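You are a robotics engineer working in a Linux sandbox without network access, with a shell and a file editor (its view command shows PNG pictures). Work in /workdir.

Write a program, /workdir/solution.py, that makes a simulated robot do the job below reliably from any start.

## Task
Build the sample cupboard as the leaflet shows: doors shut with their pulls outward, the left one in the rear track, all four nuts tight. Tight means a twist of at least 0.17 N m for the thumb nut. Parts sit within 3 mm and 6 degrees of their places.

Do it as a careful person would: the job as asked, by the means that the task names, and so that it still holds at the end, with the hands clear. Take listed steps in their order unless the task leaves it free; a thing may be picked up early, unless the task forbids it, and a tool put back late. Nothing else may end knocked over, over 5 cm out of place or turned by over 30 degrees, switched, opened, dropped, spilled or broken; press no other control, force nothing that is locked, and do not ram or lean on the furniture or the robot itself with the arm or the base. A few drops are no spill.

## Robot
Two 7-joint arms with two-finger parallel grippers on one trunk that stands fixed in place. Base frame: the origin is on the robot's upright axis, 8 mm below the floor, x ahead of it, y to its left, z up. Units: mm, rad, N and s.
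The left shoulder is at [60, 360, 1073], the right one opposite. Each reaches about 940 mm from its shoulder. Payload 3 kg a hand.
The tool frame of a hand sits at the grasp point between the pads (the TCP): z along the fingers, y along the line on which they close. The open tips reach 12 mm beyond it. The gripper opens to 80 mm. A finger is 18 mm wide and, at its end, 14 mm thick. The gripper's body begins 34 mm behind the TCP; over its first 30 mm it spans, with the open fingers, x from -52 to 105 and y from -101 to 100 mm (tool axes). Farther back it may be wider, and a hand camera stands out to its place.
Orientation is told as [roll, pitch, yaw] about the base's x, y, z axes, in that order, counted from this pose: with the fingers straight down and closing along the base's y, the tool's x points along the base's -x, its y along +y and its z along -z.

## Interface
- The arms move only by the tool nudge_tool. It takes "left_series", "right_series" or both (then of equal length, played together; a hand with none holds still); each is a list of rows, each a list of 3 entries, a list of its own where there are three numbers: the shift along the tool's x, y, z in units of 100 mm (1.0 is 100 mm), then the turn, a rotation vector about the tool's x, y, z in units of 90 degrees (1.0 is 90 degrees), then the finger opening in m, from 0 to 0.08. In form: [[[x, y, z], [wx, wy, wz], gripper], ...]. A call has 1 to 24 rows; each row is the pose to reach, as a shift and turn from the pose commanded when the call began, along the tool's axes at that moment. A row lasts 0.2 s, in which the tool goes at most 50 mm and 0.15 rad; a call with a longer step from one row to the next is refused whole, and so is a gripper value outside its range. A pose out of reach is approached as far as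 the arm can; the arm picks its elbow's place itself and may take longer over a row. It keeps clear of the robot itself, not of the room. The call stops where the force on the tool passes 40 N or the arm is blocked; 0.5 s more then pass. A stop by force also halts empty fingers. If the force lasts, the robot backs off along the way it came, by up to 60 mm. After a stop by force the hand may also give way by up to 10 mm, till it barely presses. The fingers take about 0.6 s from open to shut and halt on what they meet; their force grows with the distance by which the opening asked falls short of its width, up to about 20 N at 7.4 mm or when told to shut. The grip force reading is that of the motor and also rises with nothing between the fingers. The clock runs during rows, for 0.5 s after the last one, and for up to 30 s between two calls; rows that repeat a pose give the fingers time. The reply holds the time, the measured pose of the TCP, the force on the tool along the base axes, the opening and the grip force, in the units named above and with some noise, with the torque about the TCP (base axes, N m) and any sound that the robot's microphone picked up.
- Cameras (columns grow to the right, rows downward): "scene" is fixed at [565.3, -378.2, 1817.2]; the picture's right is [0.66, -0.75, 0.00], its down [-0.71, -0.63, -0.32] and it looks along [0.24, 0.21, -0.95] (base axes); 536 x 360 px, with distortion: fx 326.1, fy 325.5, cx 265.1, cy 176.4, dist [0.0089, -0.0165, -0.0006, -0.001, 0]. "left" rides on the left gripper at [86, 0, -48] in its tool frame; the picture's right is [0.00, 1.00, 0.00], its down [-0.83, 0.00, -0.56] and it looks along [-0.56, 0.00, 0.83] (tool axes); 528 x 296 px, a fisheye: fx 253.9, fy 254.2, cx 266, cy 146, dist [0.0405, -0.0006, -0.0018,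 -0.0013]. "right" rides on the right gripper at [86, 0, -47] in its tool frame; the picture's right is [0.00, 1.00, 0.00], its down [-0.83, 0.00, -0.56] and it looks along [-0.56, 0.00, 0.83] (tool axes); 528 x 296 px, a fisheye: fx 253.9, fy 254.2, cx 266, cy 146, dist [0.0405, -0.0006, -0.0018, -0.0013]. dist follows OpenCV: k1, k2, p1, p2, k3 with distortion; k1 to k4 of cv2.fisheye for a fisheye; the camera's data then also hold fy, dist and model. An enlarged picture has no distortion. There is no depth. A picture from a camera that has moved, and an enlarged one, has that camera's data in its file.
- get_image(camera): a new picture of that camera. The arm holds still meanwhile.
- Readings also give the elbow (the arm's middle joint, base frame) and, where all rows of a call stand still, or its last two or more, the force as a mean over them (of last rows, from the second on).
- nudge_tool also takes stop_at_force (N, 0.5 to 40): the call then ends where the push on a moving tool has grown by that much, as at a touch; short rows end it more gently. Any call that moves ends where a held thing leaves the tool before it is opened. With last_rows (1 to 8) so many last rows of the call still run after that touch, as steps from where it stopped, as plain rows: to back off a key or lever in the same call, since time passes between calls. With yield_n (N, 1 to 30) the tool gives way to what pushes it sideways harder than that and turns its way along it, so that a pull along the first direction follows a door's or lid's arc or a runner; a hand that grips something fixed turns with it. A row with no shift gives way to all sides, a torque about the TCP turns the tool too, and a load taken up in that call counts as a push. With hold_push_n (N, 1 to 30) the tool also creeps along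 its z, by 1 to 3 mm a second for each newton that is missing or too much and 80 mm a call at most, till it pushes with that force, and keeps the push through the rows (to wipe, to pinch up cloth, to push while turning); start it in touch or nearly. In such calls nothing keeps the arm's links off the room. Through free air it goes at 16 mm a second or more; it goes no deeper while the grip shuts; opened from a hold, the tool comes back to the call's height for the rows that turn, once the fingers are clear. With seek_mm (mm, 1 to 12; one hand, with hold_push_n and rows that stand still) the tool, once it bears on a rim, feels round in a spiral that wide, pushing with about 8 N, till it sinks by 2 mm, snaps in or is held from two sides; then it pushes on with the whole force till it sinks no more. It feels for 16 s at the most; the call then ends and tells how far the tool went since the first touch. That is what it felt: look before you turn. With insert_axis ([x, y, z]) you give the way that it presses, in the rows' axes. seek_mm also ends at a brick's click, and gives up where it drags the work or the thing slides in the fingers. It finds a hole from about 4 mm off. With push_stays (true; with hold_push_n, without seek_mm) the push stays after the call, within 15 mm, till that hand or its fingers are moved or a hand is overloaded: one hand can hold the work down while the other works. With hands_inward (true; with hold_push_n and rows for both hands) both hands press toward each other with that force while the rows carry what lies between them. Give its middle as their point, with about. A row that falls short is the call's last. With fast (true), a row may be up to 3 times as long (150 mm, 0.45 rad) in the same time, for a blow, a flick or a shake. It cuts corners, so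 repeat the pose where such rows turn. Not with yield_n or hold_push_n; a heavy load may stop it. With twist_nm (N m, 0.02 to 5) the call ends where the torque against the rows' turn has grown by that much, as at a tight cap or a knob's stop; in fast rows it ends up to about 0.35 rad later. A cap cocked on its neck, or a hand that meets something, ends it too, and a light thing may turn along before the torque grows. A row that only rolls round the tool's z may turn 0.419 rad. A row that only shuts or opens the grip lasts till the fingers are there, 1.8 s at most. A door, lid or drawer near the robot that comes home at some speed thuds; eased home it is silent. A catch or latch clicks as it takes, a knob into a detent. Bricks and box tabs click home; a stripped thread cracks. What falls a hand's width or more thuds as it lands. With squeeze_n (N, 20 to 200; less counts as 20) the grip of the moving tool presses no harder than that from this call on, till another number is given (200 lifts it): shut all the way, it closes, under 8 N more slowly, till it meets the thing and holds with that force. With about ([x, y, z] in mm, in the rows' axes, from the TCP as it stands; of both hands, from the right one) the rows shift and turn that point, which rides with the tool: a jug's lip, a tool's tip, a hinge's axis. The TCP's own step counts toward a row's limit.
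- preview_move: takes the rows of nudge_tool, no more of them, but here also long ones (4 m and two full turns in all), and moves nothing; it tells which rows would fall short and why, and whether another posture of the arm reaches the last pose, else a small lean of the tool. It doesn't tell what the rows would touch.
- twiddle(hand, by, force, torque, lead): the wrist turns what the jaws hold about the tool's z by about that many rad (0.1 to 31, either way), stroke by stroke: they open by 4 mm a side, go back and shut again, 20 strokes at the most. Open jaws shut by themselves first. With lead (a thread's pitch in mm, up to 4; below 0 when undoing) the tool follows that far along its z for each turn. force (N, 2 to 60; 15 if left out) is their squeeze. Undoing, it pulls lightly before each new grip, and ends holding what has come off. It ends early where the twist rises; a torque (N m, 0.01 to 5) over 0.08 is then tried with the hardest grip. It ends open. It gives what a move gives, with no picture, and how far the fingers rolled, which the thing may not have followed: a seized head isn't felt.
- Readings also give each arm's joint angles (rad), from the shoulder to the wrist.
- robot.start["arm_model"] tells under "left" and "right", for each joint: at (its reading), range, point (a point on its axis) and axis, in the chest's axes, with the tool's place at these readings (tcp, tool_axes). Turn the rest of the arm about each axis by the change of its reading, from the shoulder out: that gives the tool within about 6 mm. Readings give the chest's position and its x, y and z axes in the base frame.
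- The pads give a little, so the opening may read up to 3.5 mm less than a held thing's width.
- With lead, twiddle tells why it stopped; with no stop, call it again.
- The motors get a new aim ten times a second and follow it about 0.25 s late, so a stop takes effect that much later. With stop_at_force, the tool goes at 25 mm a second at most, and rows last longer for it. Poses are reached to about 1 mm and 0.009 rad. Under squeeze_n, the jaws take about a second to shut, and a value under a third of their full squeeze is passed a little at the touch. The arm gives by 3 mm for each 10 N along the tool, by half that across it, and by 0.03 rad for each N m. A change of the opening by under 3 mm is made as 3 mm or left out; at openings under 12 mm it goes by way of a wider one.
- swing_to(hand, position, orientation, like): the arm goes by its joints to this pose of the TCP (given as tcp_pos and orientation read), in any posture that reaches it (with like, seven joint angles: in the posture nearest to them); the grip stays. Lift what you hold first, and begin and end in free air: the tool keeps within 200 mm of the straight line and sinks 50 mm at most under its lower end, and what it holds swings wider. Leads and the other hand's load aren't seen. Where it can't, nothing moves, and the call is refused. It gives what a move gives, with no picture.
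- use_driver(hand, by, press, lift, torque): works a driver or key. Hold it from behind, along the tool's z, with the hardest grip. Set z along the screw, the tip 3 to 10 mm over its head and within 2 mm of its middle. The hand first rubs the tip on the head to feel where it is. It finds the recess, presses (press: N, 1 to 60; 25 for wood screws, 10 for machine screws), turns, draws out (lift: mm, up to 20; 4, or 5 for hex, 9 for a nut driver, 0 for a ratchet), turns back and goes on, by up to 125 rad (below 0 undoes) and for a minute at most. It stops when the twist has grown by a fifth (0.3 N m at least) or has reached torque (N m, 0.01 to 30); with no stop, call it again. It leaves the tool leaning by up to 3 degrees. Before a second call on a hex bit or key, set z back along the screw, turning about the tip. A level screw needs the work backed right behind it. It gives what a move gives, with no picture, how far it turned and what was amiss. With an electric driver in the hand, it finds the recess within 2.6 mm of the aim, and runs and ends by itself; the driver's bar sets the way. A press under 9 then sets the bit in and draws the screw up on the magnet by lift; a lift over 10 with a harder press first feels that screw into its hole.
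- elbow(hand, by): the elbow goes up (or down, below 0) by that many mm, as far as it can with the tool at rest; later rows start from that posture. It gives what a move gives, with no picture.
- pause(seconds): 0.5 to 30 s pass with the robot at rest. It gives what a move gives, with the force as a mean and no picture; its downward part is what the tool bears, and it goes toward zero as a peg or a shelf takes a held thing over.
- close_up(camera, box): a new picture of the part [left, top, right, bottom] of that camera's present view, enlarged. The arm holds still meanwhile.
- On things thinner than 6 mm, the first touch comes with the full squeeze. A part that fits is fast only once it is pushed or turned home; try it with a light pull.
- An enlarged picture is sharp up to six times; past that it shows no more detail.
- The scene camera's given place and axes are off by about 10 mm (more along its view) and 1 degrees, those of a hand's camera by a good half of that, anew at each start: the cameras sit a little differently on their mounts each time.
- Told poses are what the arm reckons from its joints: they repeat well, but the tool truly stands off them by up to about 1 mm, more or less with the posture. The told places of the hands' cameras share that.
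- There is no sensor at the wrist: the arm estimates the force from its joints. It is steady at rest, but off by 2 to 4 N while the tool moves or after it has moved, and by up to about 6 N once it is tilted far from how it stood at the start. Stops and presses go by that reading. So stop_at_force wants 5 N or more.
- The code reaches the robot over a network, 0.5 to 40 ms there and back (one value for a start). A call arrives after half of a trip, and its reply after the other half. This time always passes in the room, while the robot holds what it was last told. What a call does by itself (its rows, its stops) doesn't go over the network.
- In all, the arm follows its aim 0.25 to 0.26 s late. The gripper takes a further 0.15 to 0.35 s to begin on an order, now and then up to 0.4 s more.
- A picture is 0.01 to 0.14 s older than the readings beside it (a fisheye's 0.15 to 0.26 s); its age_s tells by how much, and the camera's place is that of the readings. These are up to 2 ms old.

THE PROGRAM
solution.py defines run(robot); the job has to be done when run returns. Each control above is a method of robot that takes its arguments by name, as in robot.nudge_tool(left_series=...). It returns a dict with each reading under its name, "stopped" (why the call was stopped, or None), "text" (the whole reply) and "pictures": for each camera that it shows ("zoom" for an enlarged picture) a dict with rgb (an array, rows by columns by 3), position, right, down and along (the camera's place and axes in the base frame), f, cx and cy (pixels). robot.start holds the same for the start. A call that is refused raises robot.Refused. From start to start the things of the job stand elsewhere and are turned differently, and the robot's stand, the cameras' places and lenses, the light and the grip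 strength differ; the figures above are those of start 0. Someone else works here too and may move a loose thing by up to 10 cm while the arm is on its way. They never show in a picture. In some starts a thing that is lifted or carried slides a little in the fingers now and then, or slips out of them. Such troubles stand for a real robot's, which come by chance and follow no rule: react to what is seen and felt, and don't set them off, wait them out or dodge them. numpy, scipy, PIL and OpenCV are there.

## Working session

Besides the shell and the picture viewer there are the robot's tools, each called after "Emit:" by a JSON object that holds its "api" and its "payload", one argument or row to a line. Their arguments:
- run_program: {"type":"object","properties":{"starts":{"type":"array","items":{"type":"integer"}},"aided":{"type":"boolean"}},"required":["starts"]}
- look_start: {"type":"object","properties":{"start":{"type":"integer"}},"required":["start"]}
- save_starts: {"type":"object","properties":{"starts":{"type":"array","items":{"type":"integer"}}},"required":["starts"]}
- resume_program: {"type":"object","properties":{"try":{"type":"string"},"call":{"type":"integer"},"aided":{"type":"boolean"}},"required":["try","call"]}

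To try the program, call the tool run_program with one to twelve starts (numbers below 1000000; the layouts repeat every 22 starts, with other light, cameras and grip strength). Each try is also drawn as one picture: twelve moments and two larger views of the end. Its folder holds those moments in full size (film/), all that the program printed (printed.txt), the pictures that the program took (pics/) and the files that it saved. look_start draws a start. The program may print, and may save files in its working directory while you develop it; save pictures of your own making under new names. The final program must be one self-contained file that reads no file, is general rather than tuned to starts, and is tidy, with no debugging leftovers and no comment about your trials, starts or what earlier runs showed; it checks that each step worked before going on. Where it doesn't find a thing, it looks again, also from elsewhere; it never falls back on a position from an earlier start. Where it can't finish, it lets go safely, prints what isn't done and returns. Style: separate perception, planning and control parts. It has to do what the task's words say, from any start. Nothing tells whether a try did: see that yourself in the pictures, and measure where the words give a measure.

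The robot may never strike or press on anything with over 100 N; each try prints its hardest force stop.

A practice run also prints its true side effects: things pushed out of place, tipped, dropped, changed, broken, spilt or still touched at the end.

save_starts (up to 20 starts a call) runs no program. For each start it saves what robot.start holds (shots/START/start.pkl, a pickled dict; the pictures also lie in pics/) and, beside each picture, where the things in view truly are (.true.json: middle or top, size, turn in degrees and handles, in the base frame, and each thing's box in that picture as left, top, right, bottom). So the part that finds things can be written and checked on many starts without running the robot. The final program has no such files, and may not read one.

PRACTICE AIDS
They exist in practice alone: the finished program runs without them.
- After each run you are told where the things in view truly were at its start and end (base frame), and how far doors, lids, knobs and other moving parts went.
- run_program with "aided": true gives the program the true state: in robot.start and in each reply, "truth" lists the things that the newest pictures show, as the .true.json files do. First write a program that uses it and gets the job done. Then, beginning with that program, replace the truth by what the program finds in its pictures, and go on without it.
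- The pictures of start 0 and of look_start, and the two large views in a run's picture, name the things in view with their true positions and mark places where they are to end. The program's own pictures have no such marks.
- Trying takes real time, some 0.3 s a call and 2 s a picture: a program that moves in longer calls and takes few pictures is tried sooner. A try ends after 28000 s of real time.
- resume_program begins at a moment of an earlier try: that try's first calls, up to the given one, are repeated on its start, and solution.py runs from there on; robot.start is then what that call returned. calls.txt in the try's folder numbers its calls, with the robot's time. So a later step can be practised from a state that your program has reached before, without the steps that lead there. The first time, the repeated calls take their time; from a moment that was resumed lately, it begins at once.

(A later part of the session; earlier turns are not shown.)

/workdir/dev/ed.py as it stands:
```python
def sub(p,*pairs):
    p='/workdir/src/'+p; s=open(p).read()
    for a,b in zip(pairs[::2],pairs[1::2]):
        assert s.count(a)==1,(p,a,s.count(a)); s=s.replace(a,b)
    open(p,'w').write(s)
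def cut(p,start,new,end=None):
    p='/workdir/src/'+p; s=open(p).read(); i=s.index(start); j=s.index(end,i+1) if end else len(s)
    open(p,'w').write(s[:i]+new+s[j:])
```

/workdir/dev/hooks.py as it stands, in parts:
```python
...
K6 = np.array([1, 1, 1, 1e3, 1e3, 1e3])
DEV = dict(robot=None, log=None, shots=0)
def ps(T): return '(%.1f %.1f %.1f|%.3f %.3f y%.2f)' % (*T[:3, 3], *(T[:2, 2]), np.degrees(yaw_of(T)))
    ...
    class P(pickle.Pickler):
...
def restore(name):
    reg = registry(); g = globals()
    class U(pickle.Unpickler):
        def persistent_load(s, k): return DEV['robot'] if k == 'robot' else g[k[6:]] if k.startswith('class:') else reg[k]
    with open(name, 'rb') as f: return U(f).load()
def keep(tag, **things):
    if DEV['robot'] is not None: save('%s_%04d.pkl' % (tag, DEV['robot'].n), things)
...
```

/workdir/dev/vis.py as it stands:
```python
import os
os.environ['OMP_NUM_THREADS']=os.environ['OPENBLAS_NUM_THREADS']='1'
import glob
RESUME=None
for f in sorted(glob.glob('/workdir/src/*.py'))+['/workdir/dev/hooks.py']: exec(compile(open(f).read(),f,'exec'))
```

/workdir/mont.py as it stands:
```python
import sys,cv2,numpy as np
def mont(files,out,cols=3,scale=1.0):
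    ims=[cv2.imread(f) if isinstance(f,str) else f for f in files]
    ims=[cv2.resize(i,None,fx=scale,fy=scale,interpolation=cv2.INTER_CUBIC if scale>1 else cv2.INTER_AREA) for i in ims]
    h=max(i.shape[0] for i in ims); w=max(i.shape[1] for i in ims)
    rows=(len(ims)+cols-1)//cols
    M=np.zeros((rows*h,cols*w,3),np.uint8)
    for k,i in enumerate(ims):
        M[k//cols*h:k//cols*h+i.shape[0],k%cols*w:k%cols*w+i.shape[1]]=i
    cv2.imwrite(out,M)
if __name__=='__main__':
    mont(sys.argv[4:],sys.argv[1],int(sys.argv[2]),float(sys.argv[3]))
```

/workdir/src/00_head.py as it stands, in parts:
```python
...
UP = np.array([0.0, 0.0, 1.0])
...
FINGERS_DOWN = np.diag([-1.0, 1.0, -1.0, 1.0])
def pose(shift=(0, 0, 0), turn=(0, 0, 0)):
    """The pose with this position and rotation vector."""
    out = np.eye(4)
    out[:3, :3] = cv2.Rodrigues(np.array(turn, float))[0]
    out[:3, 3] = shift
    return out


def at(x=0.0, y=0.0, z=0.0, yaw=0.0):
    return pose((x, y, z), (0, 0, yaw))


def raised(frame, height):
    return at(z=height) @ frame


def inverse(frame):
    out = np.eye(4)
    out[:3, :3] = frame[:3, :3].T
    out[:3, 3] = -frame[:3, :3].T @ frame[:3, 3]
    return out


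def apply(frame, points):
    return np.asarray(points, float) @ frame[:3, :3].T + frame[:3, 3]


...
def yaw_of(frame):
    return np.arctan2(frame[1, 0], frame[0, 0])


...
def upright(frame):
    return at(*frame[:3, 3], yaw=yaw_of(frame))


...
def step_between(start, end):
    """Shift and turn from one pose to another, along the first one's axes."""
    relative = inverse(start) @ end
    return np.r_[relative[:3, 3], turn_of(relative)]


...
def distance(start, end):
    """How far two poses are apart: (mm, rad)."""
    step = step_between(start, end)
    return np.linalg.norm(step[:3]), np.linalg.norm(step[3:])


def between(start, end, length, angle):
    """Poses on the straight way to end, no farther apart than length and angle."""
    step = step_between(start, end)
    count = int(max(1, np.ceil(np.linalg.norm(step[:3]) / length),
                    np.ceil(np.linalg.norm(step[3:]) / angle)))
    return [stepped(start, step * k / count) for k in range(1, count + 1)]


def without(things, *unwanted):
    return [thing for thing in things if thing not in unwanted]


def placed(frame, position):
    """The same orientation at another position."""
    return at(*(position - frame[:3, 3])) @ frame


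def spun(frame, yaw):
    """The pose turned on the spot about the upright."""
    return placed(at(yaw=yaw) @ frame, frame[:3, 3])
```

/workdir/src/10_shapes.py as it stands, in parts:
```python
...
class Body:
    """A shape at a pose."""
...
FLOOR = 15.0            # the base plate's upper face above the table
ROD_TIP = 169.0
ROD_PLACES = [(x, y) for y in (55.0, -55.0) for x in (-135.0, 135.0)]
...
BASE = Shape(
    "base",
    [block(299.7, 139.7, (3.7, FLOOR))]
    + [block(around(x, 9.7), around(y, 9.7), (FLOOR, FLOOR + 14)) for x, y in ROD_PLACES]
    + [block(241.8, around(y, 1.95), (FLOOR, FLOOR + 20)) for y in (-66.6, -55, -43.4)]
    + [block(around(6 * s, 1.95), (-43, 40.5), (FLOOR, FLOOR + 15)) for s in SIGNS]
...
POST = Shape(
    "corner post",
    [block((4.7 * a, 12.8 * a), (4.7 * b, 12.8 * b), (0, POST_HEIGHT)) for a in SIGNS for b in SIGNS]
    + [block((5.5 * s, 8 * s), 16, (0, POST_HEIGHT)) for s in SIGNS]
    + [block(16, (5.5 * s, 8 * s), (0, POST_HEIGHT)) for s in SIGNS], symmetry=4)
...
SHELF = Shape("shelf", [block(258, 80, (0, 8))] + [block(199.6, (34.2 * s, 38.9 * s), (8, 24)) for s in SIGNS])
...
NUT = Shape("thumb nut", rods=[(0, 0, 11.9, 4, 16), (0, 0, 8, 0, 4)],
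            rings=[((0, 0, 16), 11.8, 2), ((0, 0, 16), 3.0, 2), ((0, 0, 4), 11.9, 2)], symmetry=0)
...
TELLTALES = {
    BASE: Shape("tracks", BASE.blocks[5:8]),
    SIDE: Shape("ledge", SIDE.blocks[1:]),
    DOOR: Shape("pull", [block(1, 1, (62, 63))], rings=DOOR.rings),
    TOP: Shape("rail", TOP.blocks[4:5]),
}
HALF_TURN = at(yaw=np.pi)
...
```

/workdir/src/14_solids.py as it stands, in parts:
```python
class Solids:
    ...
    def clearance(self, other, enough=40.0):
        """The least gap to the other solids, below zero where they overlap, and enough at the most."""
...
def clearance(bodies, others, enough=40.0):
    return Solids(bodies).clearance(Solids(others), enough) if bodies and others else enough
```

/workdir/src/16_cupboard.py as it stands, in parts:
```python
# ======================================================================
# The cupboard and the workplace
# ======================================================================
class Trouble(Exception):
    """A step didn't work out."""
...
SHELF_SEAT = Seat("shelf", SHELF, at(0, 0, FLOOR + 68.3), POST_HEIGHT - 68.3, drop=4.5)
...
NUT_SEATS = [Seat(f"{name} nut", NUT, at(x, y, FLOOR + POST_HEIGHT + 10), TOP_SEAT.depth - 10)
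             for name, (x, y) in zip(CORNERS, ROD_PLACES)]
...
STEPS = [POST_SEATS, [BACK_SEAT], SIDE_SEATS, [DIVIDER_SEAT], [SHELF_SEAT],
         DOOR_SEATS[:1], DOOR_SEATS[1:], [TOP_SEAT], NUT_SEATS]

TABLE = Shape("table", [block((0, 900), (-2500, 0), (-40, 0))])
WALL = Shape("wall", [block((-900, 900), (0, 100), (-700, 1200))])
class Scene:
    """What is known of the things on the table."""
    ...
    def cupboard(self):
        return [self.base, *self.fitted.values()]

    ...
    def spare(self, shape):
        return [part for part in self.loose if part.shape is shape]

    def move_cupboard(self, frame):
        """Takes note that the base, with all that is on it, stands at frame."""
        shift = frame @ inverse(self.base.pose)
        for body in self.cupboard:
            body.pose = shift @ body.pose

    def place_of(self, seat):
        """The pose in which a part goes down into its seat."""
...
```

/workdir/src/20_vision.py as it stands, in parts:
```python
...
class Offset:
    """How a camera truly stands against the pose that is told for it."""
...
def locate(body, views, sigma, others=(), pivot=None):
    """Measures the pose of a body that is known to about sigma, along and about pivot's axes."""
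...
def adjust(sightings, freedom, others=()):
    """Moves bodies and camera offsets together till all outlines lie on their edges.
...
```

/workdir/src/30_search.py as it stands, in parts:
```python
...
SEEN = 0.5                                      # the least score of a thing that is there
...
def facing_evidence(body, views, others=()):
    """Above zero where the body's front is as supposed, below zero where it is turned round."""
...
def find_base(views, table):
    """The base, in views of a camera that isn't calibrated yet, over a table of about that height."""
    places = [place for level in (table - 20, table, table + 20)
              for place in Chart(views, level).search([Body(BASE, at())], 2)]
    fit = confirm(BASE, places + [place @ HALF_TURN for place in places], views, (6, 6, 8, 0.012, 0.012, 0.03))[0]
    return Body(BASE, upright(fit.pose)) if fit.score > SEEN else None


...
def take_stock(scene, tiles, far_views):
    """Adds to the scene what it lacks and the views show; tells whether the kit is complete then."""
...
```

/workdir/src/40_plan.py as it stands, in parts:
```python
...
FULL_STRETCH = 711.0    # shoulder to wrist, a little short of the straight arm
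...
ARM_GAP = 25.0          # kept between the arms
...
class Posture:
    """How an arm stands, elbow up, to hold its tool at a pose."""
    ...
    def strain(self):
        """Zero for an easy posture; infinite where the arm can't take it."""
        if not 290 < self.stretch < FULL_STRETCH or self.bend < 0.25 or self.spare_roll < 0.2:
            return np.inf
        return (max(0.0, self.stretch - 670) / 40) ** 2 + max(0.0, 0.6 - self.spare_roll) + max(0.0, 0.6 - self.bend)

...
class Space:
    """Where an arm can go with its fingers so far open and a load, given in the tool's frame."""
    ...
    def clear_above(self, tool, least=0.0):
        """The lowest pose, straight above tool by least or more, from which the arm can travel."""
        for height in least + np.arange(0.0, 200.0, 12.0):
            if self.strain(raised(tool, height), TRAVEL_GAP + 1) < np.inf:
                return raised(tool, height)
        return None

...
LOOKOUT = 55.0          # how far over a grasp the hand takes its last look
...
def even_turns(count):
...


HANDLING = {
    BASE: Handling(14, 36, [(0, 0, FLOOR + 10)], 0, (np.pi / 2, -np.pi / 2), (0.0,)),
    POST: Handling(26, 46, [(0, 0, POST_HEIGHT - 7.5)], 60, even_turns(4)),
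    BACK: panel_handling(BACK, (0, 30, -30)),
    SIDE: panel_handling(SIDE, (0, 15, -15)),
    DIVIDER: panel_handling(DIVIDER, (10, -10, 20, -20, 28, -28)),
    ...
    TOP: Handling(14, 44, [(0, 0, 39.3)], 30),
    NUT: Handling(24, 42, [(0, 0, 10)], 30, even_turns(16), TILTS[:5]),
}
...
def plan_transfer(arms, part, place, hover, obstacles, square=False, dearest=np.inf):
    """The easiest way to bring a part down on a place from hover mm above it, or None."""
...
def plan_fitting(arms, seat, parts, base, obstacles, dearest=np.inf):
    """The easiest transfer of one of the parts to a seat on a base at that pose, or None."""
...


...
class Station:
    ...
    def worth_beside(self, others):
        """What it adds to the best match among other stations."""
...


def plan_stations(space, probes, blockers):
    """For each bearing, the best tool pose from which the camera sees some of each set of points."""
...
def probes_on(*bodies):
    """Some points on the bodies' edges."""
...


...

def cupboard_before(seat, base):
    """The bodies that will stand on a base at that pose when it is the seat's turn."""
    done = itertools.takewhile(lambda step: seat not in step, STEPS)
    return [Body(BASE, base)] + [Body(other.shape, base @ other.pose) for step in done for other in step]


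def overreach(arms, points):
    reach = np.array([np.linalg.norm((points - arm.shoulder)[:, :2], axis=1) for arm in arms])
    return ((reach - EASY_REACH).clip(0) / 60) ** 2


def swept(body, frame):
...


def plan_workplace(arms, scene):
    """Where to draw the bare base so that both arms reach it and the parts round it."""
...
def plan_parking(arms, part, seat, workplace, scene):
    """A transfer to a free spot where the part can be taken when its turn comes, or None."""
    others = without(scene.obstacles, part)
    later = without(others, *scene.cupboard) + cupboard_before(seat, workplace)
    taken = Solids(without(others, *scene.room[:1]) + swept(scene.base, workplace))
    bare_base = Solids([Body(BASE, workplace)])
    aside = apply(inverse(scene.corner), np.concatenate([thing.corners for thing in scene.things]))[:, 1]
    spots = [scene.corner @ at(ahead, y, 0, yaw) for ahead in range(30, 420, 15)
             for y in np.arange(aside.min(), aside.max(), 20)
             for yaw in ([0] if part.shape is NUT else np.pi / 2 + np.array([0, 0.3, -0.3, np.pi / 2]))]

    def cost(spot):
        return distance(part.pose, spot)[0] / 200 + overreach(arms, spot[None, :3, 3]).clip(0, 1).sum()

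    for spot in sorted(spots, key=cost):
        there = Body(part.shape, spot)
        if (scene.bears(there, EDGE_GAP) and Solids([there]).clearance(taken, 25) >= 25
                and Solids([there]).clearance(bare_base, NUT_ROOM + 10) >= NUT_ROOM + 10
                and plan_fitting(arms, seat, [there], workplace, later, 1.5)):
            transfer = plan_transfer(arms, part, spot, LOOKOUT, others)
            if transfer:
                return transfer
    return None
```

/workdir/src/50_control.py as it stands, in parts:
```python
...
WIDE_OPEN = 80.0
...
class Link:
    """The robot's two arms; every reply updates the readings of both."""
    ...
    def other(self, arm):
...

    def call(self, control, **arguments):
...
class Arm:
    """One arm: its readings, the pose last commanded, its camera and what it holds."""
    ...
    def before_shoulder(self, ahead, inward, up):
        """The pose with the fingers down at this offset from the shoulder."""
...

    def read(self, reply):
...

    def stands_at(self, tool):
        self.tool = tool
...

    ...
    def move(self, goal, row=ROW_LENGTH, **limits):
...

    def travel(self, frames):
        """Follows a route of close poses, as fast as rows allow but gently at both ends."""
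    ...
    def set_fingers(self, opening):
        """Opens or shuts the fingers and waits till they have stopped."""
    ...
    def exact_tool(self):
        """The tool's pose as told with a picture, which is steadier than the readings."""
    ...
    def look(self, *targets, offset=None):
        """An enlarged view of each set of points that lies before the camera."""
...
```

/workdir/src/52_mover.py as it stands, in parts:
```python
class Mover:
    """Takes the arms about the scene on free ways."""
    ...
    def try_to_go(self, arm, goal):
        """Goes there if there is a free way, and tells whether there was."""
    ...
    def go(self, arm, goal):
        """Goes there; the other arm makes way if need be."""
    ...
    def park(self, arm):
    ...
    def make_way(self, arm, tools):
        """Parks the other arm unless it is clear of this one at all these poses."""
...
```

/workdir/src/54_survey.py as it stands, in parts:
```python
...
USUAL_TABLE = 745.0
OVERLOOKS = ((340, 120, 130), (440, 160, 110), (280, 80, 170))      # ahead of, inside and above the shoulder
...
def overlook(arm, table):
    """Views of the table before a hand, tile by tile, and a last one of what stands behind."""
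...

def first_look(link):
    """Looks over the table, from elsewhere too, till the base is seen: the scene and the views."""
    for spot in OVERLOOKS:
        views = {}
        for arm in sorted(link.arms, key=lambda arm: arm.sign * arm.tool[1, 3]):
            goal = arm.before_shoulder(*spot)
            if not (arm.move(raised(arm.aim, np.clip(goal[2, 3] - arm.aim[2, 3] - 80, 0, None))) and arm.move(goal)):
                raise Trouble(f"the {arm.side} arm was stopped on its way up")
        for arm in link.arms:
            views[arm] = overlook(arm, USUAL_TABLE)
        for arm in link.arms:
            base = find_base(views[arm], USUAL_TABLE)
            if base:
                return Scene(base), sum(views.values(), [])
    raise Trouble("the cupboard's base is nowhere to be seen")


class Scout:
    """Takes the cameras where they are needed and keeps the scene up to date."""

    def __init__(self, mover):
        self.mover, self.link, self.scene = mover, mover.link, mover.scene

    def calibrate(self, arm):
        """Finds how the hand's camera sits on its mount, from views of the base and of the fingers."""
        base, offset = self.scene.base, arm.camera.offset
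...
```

```bash
cd /workdir && python3 - <<'EOF'
exec(open('/workdir/dev/ed.py').read())
cut('54_survey.py','def first_look','''def first_look(link):
    """Looks over the table, from elsewhere too, till the base is seen: the scene and each hand's views."""
    for spot in OVERLOOKS:
        for arm in sorted(link.arms, key=lambda arm: arm.sign * arm.tool[1, 3]):
            goal = arm.before_shoulder(*spot)
            if not (arm.move(raised(arm.aim, max(0.0, goal[2, 3] - arm.aim[2, 3] - 80))) and arm.move(goal)):
                raise Trouble(f"the {arm.side} arm was stopped on its way up")
        looks = [overlook(arm, USUAL_TABLE) for arm in link.arms]
        for views in looks:
            base = find_base(views[:-1], USUAL_TABLE)
            if base:
                return Scene(base), looks
    raise Trouble("the cupboard's base is nowhere to be seen")


''','class Scout')
s=open('/workdir/src/54_survey.py').read().rstrip()+'''

    def survey(self, looks):
        """Calibrates the cameras and finds the kit, beginning with the views that showed the base."""
        self.scene.table = np.mean([self.calibrate(arm) for arm in self.link.arms])
        for spot in [*OVERLOOKS[1:], OVERLOOKS[0], None]:
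            if take_stock(self.scene, [view for views in looks for view in views[:-1]], [views[-1] for views in looks]):
                return
            looks = spot and self.look_round(spot)
        raise Trouble("not all parts of the kit are to be seen")

    def look_round(self, spot):
        looks = []
        for arm in self.link.arms:
            self.mover.park(arm)
        for arm in self.link.arms:
            self.mover.try_to_go(arm, arm.before_shoulder(*spot))
            looks.append(overlook(arm, self.scene.table))
        return looks

    def visit(self, space, probes, count):
        """Takes a hand to so many stations that show the probes from different sides; yields at each."""
        arm, been = space.arm, []
        stations = plan_stations(space, probes, self.scene.things + self.link.other(arm).bodies()[:6])
        while stations and len(been) < count:
            station = max(stations, key=lambda s: s.worth_beside(been or stations) if count > 1 else s.worth)
            stations.remove(station)
            arm.opening = WIDE_OPEN
            if self.mover.try_to_go(arm, station.tool):
                dbg("  station", arm.side, round(np.degrees(station.bearing)), round(1e3 * station.worth, 1), len(stations))  #DBG
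                been.append(station)
                yield
        if not been:
            raise Trouble(f"the {arm.side} hand found no place to look from")

    def check_facing(self, arm, part):
        """Makes sure which way round a loose part stands."""
        self.mover.park(self.link.other(arm))
        telltales = [Body(TELLTALES[part.shape], part.pose @ turn) for turn in (at(), HALF_TURN)]
        evidence = 0.0
        for _ in self.visit(self.mover.space(arm), [probes_on(*telltales)], 2):
            views = arm.look(part.corners)
            self.measure(part, views)
            evidence += facing_evidence(part, views, self.scene.things)
            dbg("  facing", part.shape.name, round(evidence), ps(part.pose))  #DBG
            keep("facing", views=views, part=part, scene=self.scene)  #DBG
            if abs(evidence) > 15:
                break
        if evidence < 0:
            part.pose = part.pose @ HALF_TURN

    def measure(self, part, views):
        """Measures a resting part where it was last seen."""
        fit = locate(part, views, (3, 3, 0.7, 0.01, 0.004, 0.03), self.scene.things)
        dbg("  measured", part.shape.name, round(fit.score, 2), step_between(part.pose, fit.pose) * K6)  #DBG
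        keep("measure", views=views, part=part, scene=self.scene)  #DBG
        if fit.score < SEEN:
            raise Trouble(f"the {part.shape.name} isn't where it was")
        part.pose = fit.pose

    def sight(self, worker, seat, tools):
        """The other hand measures the held part against the cupboard, clear of the worker at these poses."""
        watcher, part, scene = self.link.other(worker), worker.part, self.scene
        rods = apply(scene.base.pose, [(x, y, ROD_TIP + 1) for x, y in ROD_PLACES])
        rods = rods[np.argsort(np.linalg.norm(rods - part.middle, axis=1))[:2]]
        space = self.mover.space(watcher, [None, *tools], ARM_GAP + 15)
        views, offsets = [], []
        for _ in self.visit(space, [probes_on(part), probes_on(scene.base), rods], 2):
            offsets.append(Offset(watcher.camera.offset.pose))
            views += watcher.look(scene.base.corners, np.vstack([part.corners, part.corners - 50 * UP]),
                                  offset=offsets[-1])
        tool = worker.exact_tool()
        keep("sight", views=views, part=part, scene=scene, tool=tool, seat=seat, offsets=offsets)  #DBG
        measure_held(scene, part, tool, [scene.fitted[post] for post in seat.posts], views, offsets)
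        dbg("  held", step_between(worker.hold, inverse(tool) @ part.pose) * K6)  #DBG
        worker.hold = inverse(tool) @ part.pose


'''
open('/workdir/src/54_survey.py','w').write(s)
s=open('/workdir/src/30_search.py').read()+'''def measure_held(scene, part, tool, posts, views, offsets):
    """Measures a held part, the cupboard and some of its posts in the same views."""
    base = scene.base
    fit = locate(base, views, (1.5, 1.5, 0.7, 0.001, 0.001, 0.008), scene.things)
    dbg("  base", round(fit.score, 2), step_between(base.pose, fit.pose) * K6)  #DBG
    if fit.score < SEEN - 0.1:
        raise Trouble("the cupboard isn't where it was")
    scene.move_cupboard(upright(fit.pose))
    fit = locate(part, views, (2, 1.2, 2.5, 0.015, 0.04, 0.015), scene.things, tool)
    if fit.score < SEEN - 0.1:
        raise Trouble(f"the {part.shape.name} isn't seen in the hand")
    part.pose, before = fit.pose, base.pose
    freedom = {base: (1, 1, 1, 0.001, 0.001, 0.005), part: (1.5, 1.5, 1.5, 0.01, 0.01, 0.02),
               **{post: (0.5, 0.5, 0.3, 0.003, 0.003, 0.05) for post in posts},
               **{offset: (0.4, 0.4, 0.4, 0.0015, 0.0015, 0.0015) for offset in offsets}}
    score = adjust([(body, views) for body in (base, part, *posts)], freedom, scene.things)
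    dbg("  adjusted", round(fit.score, 2), round(score, 2), step_between(before, base.pose) * K6)  #DBG
    return score


'''
open('/workdir/src/30_search.py','w').write(s)
EOF
cat > src/56_fitter.py <<'EOF'
# ======================================================================
# Handling the parts
# ======================================================================

TOUCH = 6.0             # the push that counts as a touch
DRAG = 12.0             # the push that a part may need to slide
TIGHT = 0.3             # the twist given to the nuts
PITCH = 1.0
SEARCH = [(0, 0)] + [(radius * np.sin(angle), radius * np.cos(angle))
                     for radius in (0.8, 1.5) for angle in np.pi / 4 * np.array([0, 4, 2, 6, 1, 5, 3, 7])]


class Fitter:
    """Takes parts up, sets them down and puts them into their seats."""

    def __init__(self, scout):
        self.scout, self.mover, self.link, self.scene = scout, scout.mover, scout.link, scout.scene

    def grasp(self, transfer):
        arm, part, handling = transfer.arm, transfer.part, HANDLING[transfer.part.shape]
        dbg("take", part.shape.name, arm.side, round(transfer.cost, 2), ps(transfer.pick @ FINGERS_DOWN))  #DBG
        pick = part.pose @ transfer.pick
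        self.mover.make_way(arm, [pick, raised(pick, 200), raised(transfer.goal @ transfer.grasp, 150)])
        lookout = self.mover.space(arm).clear_above(pick, LOOKOUT)
        if lookout is None:
            raise Trouble(f"there is no room over the {part.shape.name}")
        arm.opening = handling.opening
        self.mover.go(arm, lookout)
        self.scout.measure(part, arm.look(part.corners))
        pick = part.pose @ transfer.pick
        if not (arm.move(raised(pick, 25), 15) and arm.move(pick, 5, stop_at_force=DRAG)):
            raise Trouble(f"the fingers met something over the {part.shape.name}")
        arm.set_fingers(0)
        dbg("  gripped", arm.gap, arm.force)  #DBG
        if not -4 < arm.gap - handling.thickness < 5:
            raise Trouble(f"the fingers missed the {part.shape.name}")
        arm.part, arm.hold = part, inverse(transfer.grasp)

    def take(self, transfer):
        arm, lift = transfer.arm, HANDLING[transfer.part.shape].lift
        self.grasp(transfer)
        if not arm.move(raised(arm.aim, lift), 5, stop_at_force=2 * DRAG):
            raise Trouble(f"the {arm.part.shape.name} doesn't come free")
        dbg("  lifted", arm.gap, arm.force)  #DBG
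        self.rise(arm)

    def rise(self, arm, least=0.0):
        """Goes straight up till the arm can travel."""
        goal = Space(arm, without(self.scene.obstacles, arm.part), arm.gap, arm.load).clear_above(arm.aim, least)
        if goal is None or not arm.move(goal, 15):
            raise Trouble(f"the {arm.side} hand can't rise")

    def let_go(self, arm, place):
        """Leaves the held part at that pose."""
        part, arm.part = arm.part, None
        part.pose = place
        arm.set_fingers(HANDLING[part.shape].thickness + 14)
        self.rise(arm, 30)

    def set_down(self, arm, place):
        self.mover.go(arm, self.mover.space(arm).clear_above(place @ inverse(arm.hold), 12))
        arm.move(raised(place, 8) @ inverse(arm.hold), 15)
        arm.move(raised(arm.aim, -9.5), 1.5, stop_at_force=TOUCH)
        self.let_go(arm, place)

    def draw_base(self, transfer):
        arm = transfer.arm
        self.grasp(transfer)
        arm.follow(between(arm.aim, raised(transfer.goal @ transfer.grasp, 1), 5, 0.02), stop_at_force=2 * DRAG)
        base = upright(arm.part.pose)
        self.let_go(arm, raised(base, self.scene.table - base[2, 3]))

    def present(self, transfer, seat):
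        """Brings the held part over its seat and measures it there; gives the pose in which it goes down."""
        arm = transfer.arm
        self.mover.go(arm, raised(transfer.goal, seat.hover + 4) @ inverse(arm.hold))
        return self.take_aim(arm, seat)

    def take_aim(self, arm, seat):
        def nearest():
            place = self.scene.place_of(seat) @ at(seat.slide)
            if not seat.shape.symmetry:
                return place @ at(yaw=yaw_of(inverse(place) @ arm.part.pose))
            return min((place @ at(yaw=yaw) for yaw in even_turns(seat.shape.symmetry)),
                       key=lambda turned: distance(turned, arm.part.pose)[1])

        self.scout.sight(arm, seat, [raised(nearest(), height) @ inverse(arm.hold) for height in (0, seat.hover / 2)])
        return nearest()

    def align(self, arm, goal):
        """Brings the held part's foot to a pose, as near as the arm's steps allow."""
        if not arm.move(goal @ inverse(arm.hold), 5, stop_at_force=DRAG):
            raise Trouble(f"the {arm.part.shape.name} met something on its way down")
        arm.exact_tool()
        miss = (goal - arm.part.pose)[:2, 3]
        if np.linalg.norm(miss) > 0.5:
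            arm.move(at(*miss, (arm.aim - arm.tool)[2, 3]) @ arm.tool)
            arm.exact_tool()
        dbg("  aligned", np.round(np.linalg.norm(miss), 2), step_between(goal, arm.part.pose) * K6, arm.force)  #DBG

    def enter(self, arm, place, mouth):
        """Feels the part's foot into a close fit that begins mouth mm over its place."""
        for shift in SEARCH:
            self.align(arm, raised(place @ at(*shift), mouth + 3))
            start, rest = arm.aim, arm.force
            free = arm.move(raised(start, -7.5), 1.0, stop_at_force=TOUCH)
            height = (arm.part.pose - place)[2, 3] - mouth
            dbg("  enter", np.round(shift, 1), free, round(height, 1), arm.force - rest, arm.moment)  #DBG
            if height < -3:
                return
            arm.move(start, 3)
        raise Trouble(f"the {arm.part.shape.name} doesn't go in")

    def sink(self, arm, place, drop):
        """Lowers the part along its guides till it stands, or is drop mm over its place."""
        def height():
            return (arm.part.pose - place)[2, 3] - drop

        arm.move(raised(arm.aim, (0 if drop else 2.5) - height()), 4, stop_at_force=DRAG)
        dbg("  sunk", round(height(), 1), arm.force, arm.moment)  #DBG
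        if not drop:
            arm.move(raised(arm.aim, -4.5), 1.0, stop_at_force=TOUCH)
        dbg("  seated", round(height(), 1), arm.force, arm.moment)  #DBG
        if height() > 2:
            raise Trouble(f"the {arm.part.shape.name} jams")

    def insert(self, transfer, seat):
        arm, part = transfer.arm, transfer.part
        self.take(transfer)
        place = self.present(transfer, seat)
        if part.shape is POST:
            self.enter(arm, place, ROD_TIP - FLOOR)
        arm.move(placed(place, np.r_[place[:2, 3], arm.part.pose[2, 3]]) @ inverse(arm.hold), 5)
        if part.shape is NUT:
            self.screw_on(arm, place, seat.depth)
        else:
            self.enter(arm, place, seat.depth)
            self.sink(arm, place, seat.drop)
        if seat.slide:
            place = place @ at(-seat.slide)
            arm.move(raised(arm.aim, 2.5))
            arm.move(at(*(place - arm.part.pose)[:2, 3]) @ arm.aim, 1.0, stop_at_force=TOUCH)
        self.let_go(arm, place)
        self.scene.loose.remove(part)
        self.scene.fitted[seat] = part

    def screw_on(self, arm, place, depth):
        self.align(arm, raised(place, depth + 3))
        arm.move(raised(arm.aim, -7.5), 1.0, stop_at_force=TOUCH)
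        dbg("  touched", (arm.part.pose - place)[:3, 3], arm.force)  #DBG
        self.mover.make_way(arm, [spun(arm.tool, yaw) for yaw in even_turns(8)])
        for _ in range(8):
            reply = self.link.call("twiddle", hand=arm.side, by=31, lead=PITCH, torque=TIGHT)
            dbg("  twiddle", (arm.part.pose - place)[:3, 3], arm.force, arm.gap, reply["stopped"], extra(reply))  #DBG
            arm.aim = arm.tool
            if reply["stopped"]:
                break


EOF
cat > src/60_job.py <<'EOF'
# ======================================================================
# The job
# ======================================================================


class Job:
    """Builds the cupboard in the leaflet's order."""

    def __init__(self, link, scene):
        self.link, self.scene, self.arms = link, scene, link.arms
        self.mover = Mover(link, scene)
        self.scout = Scout(self.mover)
        self.fitter = Fitter(self.scout)

    def put_aside(self, part, seat, workplace):
        """Moves a part that would be in the base's way, or out of reach behind the cupboard."""
        scene = self.scene
        later = without(scene.obstacles, *scene.cupboard) + cupboard_before(seat, workplace)
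        if (clearance([part], swept(scene.base, workplace)) > 10
                and plan_fitting(self.arms, seat, [part], workplace, later, 2.0)):
            return
        transfer = plan_parking(self.arms, part, seat, workplace, scene)
        if transfer is None:
            raise Trouble(f"there is no room to put the {part.shape.name} aside")
        dbg("aside", ps(part.pose), ps(transfer.goal))  #DBG
        self.fitter.take(transfer)
        self.fitter.set_down(transfer.arm, transfer.goal)

    def make_room(self):
        scene = self.scene
        workplace = plan_workplace(self.arms, scene)
        dbg("workplace", ps(scene.base.pose), ps(workplace))  #DBG
        for nut in scene.spare(NUT):
            seat = min(NUT_SEATS, key=lambda seat: distance(nut.pose, workplace @ seat.pose)[0])
            self.put_aside(nut, seat, workplace)
        if distance(scene.base.pose, workplace)[0] > 10:
            transfer = plan_transfer(self.arms, scene.base, workplace, 0, scene.obstacles)
            if transfer is None:
                raise Trouble("the base is out of reach")
            self.fitter.draw_base(transfer)
        self.put_aside(scene.spare(SHELF)[0], SHELF_SEAT, scene.base.pose)

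    def plan(self, seat, parts):
        transfer = plan_fitting(self.arms, seat, parts, self.scene.base.pose, self.scene.obstacles)
        if transfer is None:
            raise Trouble(f"no arm can bring the {seat.name} to its place")
        return transfer

    def fit_one(self, seats):
        """Fits the part that is hardest to bring to its seat."""
        transfers = {seat: self.plan(seat, self.scene.spare(seat.shape)) for seat in seats}
        seat = max(seats, key=lambda seat: transfers[seat].cost)
        dbg("==", seat.name)  #DBG
        transfer = transfers[seat]
        if seat.shape in TELLTALES:
            self.scout.check_facing(transfer.arm, transfer.part)
            transfer = self.plan(seat, [transfer.part])
        self.fitter.insert(transfer, seat)

    def build(self):
        for step in STEPS:
            while seats := without(step, *self.scene.fitted):
                keep("job", job=self)  #DBG
                self.fit_one(seats)
        for arm in self.arms:
            self.mover.park(arm)


def run(robot):
    link = Link(robot)
    scene, looks = first_look(link)
    job = Job(link, scene)
    job.scout.survey(looks)
    keep("start", job=job)  #DBG
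    job.make_room()
    job.build()
EOF
cat >> dev/hooks.py <<'EOF'
def extra(r): return {k: v for k, v in r.items() if k not in ('text', 'pictures', 'truth', 'stopped', 'clock') and not k.startswith(('left_', 'right_', 'chest'))}
def resume(D):
    job = D['job']
    for arm in job.arms: arm.read(DEV['robot'].start)
    if 'start_' in RESUME.split('/')[-1]: job.make_room()
    job.build()
EOF
cat > dev/rehearse.py <<'EOF'
"""kinematic rehearsal of the plan with a fake robot"""
exec(open('/workdir/dev/vis.py').read())
ROWS=[0]
def follow(s,frames,**k):
    ROWS[0]+=len(frames)+2.5
    for a,b in zip([s.aim]+list(frames),frames):
        d=distance(a,b); assert d[0]<50 and d[1]<0.15,d
        if Posture(s,b).stretch>FULL_STRETCH+3 or abs(Posture(s,a).roll-Posture(s,b).roll)>1: print('   !! posture',s.side,ps(b),Posture(s,b).stretch,Posture(s,a).roll,Posture(s,b).roll)
    s.aim=frames[-1]; s.stands_at(s.aim); s.gap=s.opening if s.opening else TH[0]; return True
TH=[8]; Arm.follow=follow; Arm.rest=lambda s:None; Arm.exact_tool=lambda s:s.tool; Arm.look=lambda s,*a,**k:[]
def meas(s,part,views): TH[0]=HANDLING[part.shape].thickness
Scout.measure=meas; measure_held=lambda *a:1; facing_evidence=lambda *a:30
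Link.call=lambda s,c,**k:dict(stopped='x')
OUT=[]
def dbg(*a):
    if DEV.get('loud'): print('%.0f'%(time.time()-t),*a)
    if a[0]=='take': OUT.append('%s:%s%.1f'%(a[1].split()[0][:4],a[2][0],a[3]))
    if a[0]=='workplace': OUT.append(a[1][:13]+a[2][:13])
def chart_image(scene,ghost=()):
    im=np.full((260,480,3),255,np.uint8); k=0.3; P=lambda p:(int(240-p[1]*k),int(260-(p[0]-280)*k))
    for bodies,col in ((ghost,(200,200,200)),(scene.things+scene.room[:1],(0,0,0))):
        for b in bodies: cv2.polylines(im,[cv2.convexHull(np.array([P(p) for p in b.corners]))],True,col,1)
    for sy in (360,-360): cv2.circle(im,P((60,sy)),int(780*k),(200,200,255),1)
    return im
if __name__=='__main__':
  DEV['loud']='-v' in sys.argv
  for S in [a for a in sys.argv[1:] if a!='-v']:
    if S.isdigit(): scene,link=restore(f'/tmp/S{S}.pkl'); job=Job(link,scene)
    else: job=restore(S)['job']; scene=job.scene
    t=time.time(); OUT.clear(); ROWS[0]=0; ghost=[Body(b.shape,b.pose) for b in scene.things]
    try:
        try:
            if not scene.fitted: job.make_room()
        finally: cv2.imwrite('/tmp/map%s.png'%(S if S.isdigit() else ''),chart_image(scene,ghost)); OUT.append('[%.0fs]'%(time.time()-t))
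        job.build()
    except Trouble as e: OUT.append('TROUBLE '+str(e)+' @'+'>'.join(f.name for f in traceback.extract_tb(e.__traceback__)[2:]))
    print(S,*OUT,'| %.0f s cpu, %.0f s robot'%(time.time()-t,ROWS[0]*.2),flush=True)
EOF
timeout 500 python3 dev/rehearse.py 110 113 115 118 119 & timeout 500 python3 dev/rehearse.py 121 122 126 128 130; wait; python3 mont.py /tmp/a.png 3 1 /tmp/map1*.png
```

```text
110 (741.5 -80.0 (652.0 -57.9  [47s] TROUBLE there is no room to put the thumb nut aside @put_aside | 47 s cpu, 0 s robot
113 (697.0 224.1 (609.4 203.4  [43s] TROUBLE there is no room to put the thumb nut aside @put_aside | 43 s cpu, 0 s robot
121 (655.5 216.1 (563.3 213.0  [91s] TROUBLE there is no room to put the thumb nut aside @put_aside | 91 s cpu, 0 s robot
115 (575.8 -193.1(488.2 -172.4 thum:l0.4 [2s] TROUBLE the left arm has no free way @put_aside>take>grasp>go | 2 s cpu, 0 s robot
122 (721.2 -90.4 (633.6 -69.8  [9s] TROUBLE there is no room to put the thumb nut aside @put_aside | 9 s cpu, 0 s robot
118 (725.0 73.7 7(620.2 67.8 7 thum:l0.5 thum:l0.2 thum:r0.3 [38s] TROUBLE there is no room to put the thumb nut aside @put_aside | 38 s cpu, 62 s robot
119 (739.4 -50.4 (666.0 -25.1  thum:r0.6 [26s] TROUBLE there is no room to put the thumb nut aside @put_aside | 26 s cpu, 23 s robot
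126 (666.0 -191.4(597.6 -154.7 thum:l0.2 [57s] TROUBLE there is no room to put the thumb nut aside @put_aside | 57 s cpu, 20 s robot
128 (736.9 63.8 7(632.0 58.0 7 thum:l0.0 thum:l0.2 thum:r0.1 thum:l0.3 base:l0.0 [3s] corn:l0.5 corn:r0.1 corn:r0.2 corn:r1.0 back:l0.3 side:l0.1 side:l0.1 divi:l0.1 shel:l1.9 door:l0.1 door:l0.1 top:r0.1 thum:l0.3 thum:r0.1 thum:r0.2 thum:l0.3 | 17 s cpu, 702 s robot
130 (690.1 77.5 7(600.1 78.6 7 thum:l0.0 thum:l0.1 thum:l0.2 thum:l0.6 base:l0.1 [3s] corn:r0.2 corn:l0.2 corn:r0.0 corn:r0.0 back:l0.0 side:l0.2 side:l0.2 divi:l0.2 shel:l0.5 door:l0.0 door:l0.1 top:r0.1 TROUBLE the left hand found no place to look from @fit_one>insert>present>take_aim>sight>visit | 12 s cpu, 551 s robot
```

View /tmp/a.png

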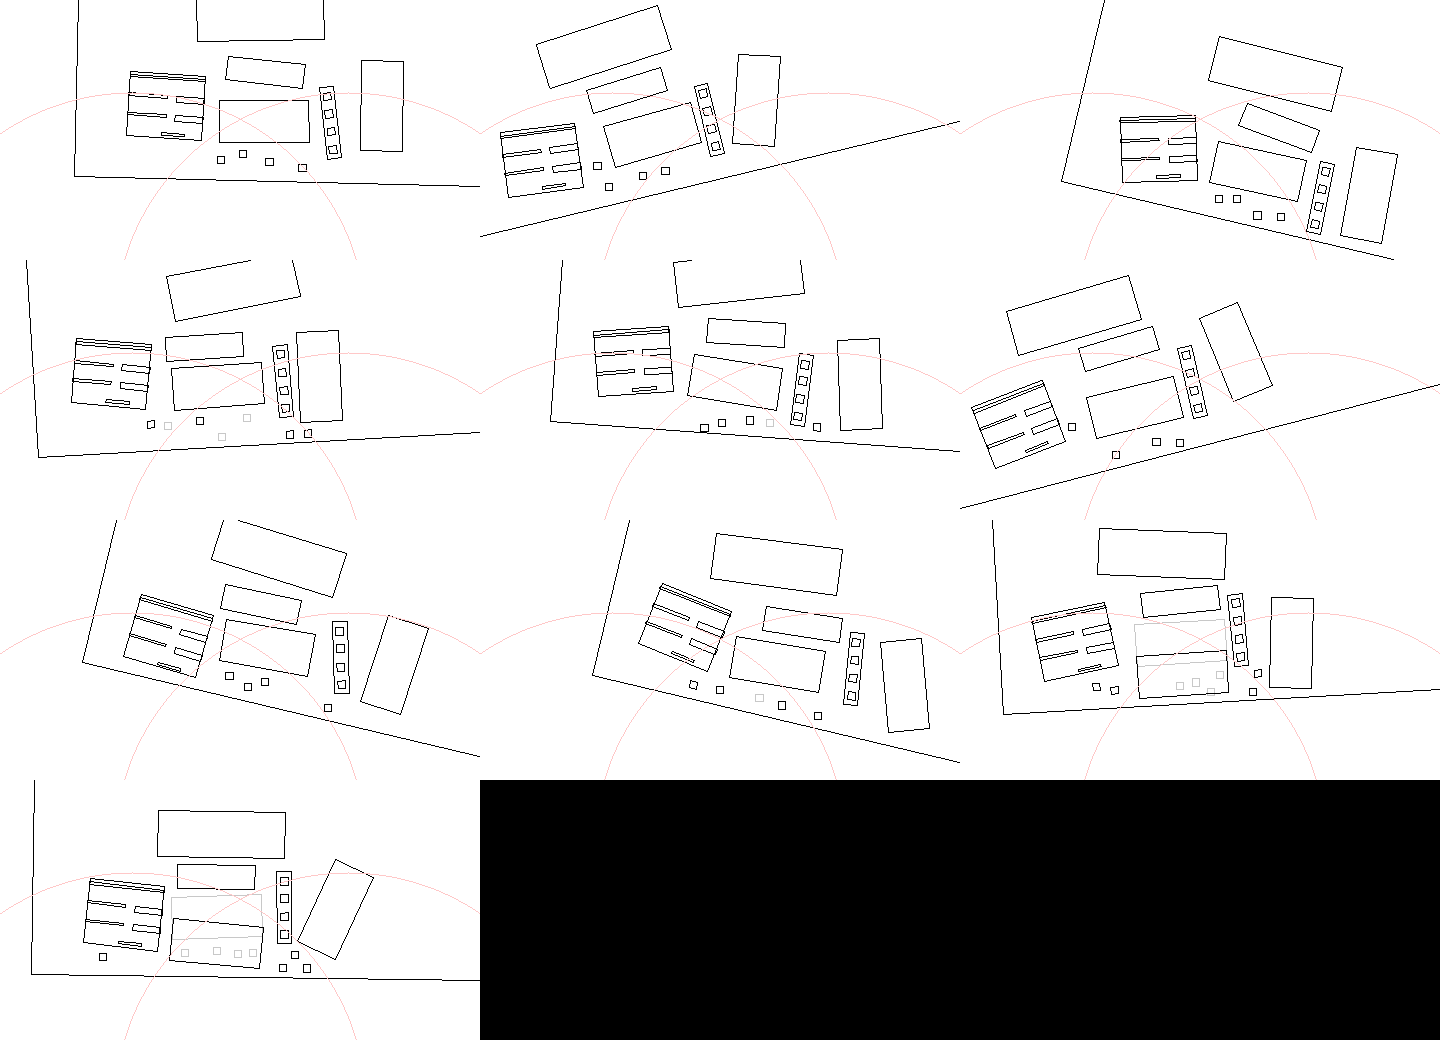

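```bash
cd /workdir && cat > /tmp/d.py <<'EOF'
__name__='x'
exec(open('/workdir/dev/rehearse.py').read())
for S in (110,122,115):
    scene,link=restore(f'/tmp/S{S}.pkl'); arms=link.arms; W=plan_workplace(arms,scene)
    for nut in scene.spare(NUT):
        t=time.time(); T=plan_transfer(arms,nut,nut.pose,55,scene.obstacles)
        print(S,ps(nut.pose),T and (T.arm.side,round(T.cost,2),ps(T.pick@FINGERS_DOWN)),'%.1f'%(time.time()-t))
    for seat in NUT_SEATS:
        g=raised(W@seat.pose,12.5)@FINGERS_DOWN
        print(seat.name,[(round(Posture(a,g).stretch),round(min(Posture(a,spun(g,y)).strain for y in even_turns(4)),1)) for a in arms])
EOF
python3 /tmp/d.py
```

```text
110 (586.5 -208.3 747.3|0.000 -0.000 y0.00) None 0.7
110 (607.8 -98.4 746.2|0.000 -0.000 y0.00) None 1.0
110 (633.5 -10.4 746.1|0.000 0.000 y-0.00) None 1.0
110 (613.8 64.4 746.1|0.000 -0.000 y0.00) None 1.0
rear left nut [(669, 0.0), (465, 0.0)]
rear right nut [(533, 0.0), (622, 0.0)]
front left nut [(756, inf), (565, 0.0)]
front right nut [(637, 0.0), (703, np.float64(0.7))]
122 (519.1 -292.4 728.6|-0.000 0.000 y0.00) None 0.3
122 (625.9 34.9 729.0|0.000 0.000 y-0.00) None 1.1
122 (606.6 -83.9 728.9|-0.000 0.000 y0.00) None 1.1
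122 (591.1 -26.3 728.9|-0.000 0.000 y0.00) None 1.0
rear left nut [(633, 0.0), (684, np.float64(0.1))]
rear right nut [(745, inf), (535, 0.0)]
front left nut [(528, 0.0), (608, 0.0)]
front right nut [(655, 0.0), (436, 0.0)]
115 (483.8 -124.6 731.4|0.000 0.000 y-0.00) ('left', np.float64(0.1), '(0.0 0.0 12.5|0.000 0.000 y0.00)') 0.0
115 (483.9 -63.7 731.5|-0.000 -0.000 y-0.00) ('left', np.float64(0.29), '(0.0 0.0 12.5|0.000 0.000 y0.00)') 0.2
115 (428.3 -191.7 731.2|-0.000 0.000 y-0.00) None 0.7
115 (424.5 -270.1 731.5|-0.000 -0.000 y0.00) ('left', np.float64(0.02), '(0.0 0.0 12.5|0.000 0.000 y-45.00)') 0.0
rear left nut [(569, 0.0), (509, 0.0)]
rear right nut [(727, inf), (369, np.float64(0.0))]
front left nut [(473, 0.0), (434, 0.0)]
front right nut [(652, 0.0), (266, inf)]
```

```bash
cd /workdir && python3 - <<'EOF'
exec(open('/workdir/dev/ed.py').read())
sub('40_plan.py','[(0, 0, 10)], 30','[(0, 0, 11.5)], 30','290 < self.stretch','250 < self.stretch')
sub('16_cupboard.py','(-2500, 0), (-40, 0))','(-2500, 0), (-40, -1))')
cut('40_plan.py','def cupboard_before','''def obstacles_at(seat, base, scene):
    """What will stand on the table, with the base at that pose, when it is the seat's turn."""
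    done = [other for step in itertools.takewhile(lambda step: seat not in step, STEPS) for other in step]
    return ([Body(BASE, base), *scene.fixtures, *scene.room] + [Body(other.shape, base @ other.pose) for other in done]
            + [part for part in scene.loose if all(part.shape is not other.shape for other in done)])


''','def overreach')
sub('40_plan.py','later = without(others, *scene.cupboard) + cupboard_before(seat, workplace)','later = without(obstacles_at(seat, workplace, scene), part)',
'''    for spot in sorted(spots, key=cost):
        there''','''    for spot in sorted(spots, key=cost) if plan_transfer(arms, part, raised(part.pose, 150), 0, others) or 1 else ():
        there''')
sub('60_job.py','later = without(scene.obstacles, *scene.cupboard) + cupboard_before(seat, workplace)','later = obstacles_at(seat, workplace, scene)')
EOF
timeout 500 python3 dev/rehearse.py 110 113 115 118 119 & timeout 500 python3 dev/rehearse.py 121 122 126 128 130; wait; python3 mont.py /tmp/a.png 3 1 /tmp/map1*.png
```

```text
110 (741.5 -80.0 (652.0 -57.9  thum:r0.5 thum:r0.1 thum:l0.2 thum:l0.2 base:r0.1 [24s] TROUBLE there is no room to put the shelf aside @put_aside | 24 s cpu, 90 s robot
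113 (697.0 224.1 (609.4 203.4  thum:r0.1 thum:l0.6 [23s] TROUBLE there is no room to put the thumb nut aside @put_aside | 23 s cpu, 43 s robot
115 (575.8 -193.1(488.2 -172.4 thum:l0.4 [2s] TROUBLE the left arm has no free way @put_aside>take>grasp>go | 2 s cpu, 0 s robot
121 (655.5 216.1 (563.3 213.0  thum:r0.1 thum:l0.2 [54s] TROUBLE there is no room to put the thumb nut aside @put_aside | 54 s cpu, 43 s robot
122 (721.2 -90.4 (633.6 -69.8  [10s] TROUBLE there is no room to put the thumb nut aside @put_aside | 10 s cpu, 0 s robot
118 (725.0 73.7 7(620.2 67.8 7 thum:l0.5 thum:l0.1 thum:l0.3 thum:l0.2 base:l0.1 [3s] corn:l0.2 corn:r0.1 corn:r0.0 corn:r0.4 back:l0.7 side:l0.3 side:l0.1 divi:l0.1 shel:l0.9 door:l0.0 door:l0.1 top:r0.1 thum:l0.0 thum:l0.3 thum:l0.3 thum:r0.3 | 16 s cpu, 685 s robot
126 (666.0 -191.4(597.6 -154.7 thum:l0.1 thum:r0.1 thum:r0.7 thum:r0.5 base:r0.3 [5s] corn:r0.1 corn:r0.0 corn:r0.0 corn:r0.1 TROUBLE no arm can bring the back panel to its place @fit_one>plan | 7 s cpu, 244 s robot
128 (736.9 63.8 7(632.0 58.0 7 thum:l0.0 thum:l0.2 thum:r0.1 thum:l0.3 base:l0.0 [4s] corn:l0.5 corn:r0.1 corn:r0.2 corn:r1.0 back:l0.3 side:l0.1 side:l0.1 divi:l0.1 shel:l1.9 door:l0.1 door:l0.1 top:r0.1 thum:r0.1 thum:l0.0 thum:l0.3 thum:l0.3 TROUBLE the left arm has no free way back @park | 17 s cpu, 682 s robot
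119 (739.4 -50.4 (666.0 -25.1  thum:r0.6 thum:l0.1 thum:l0.2 thum:r0.7 base:r0.1 [30s] TROUBLE there is no room to put the shelf aside @put_aside | 30 s cpu, 91 s robot
130 (690.1 77.5 7(600.1 78.6 7 thum:l0.0 thum:l0.1 thum:l0.2 thum:l0.6 base:l0.1 [3s] corn:r0.2 corn:l0.2 corn:r0.0 corn:r0.0 back:l0.0 side:l0.2 side:l0.2 divi:l0.2 shel:l0.5 door:l0.0 door:l0.1 top:r0.1 TROUBLE the left hand found no place to look from @fit_one>insert>present>take_aim>sight>visit | 12 s cpu, 553 s robot
```

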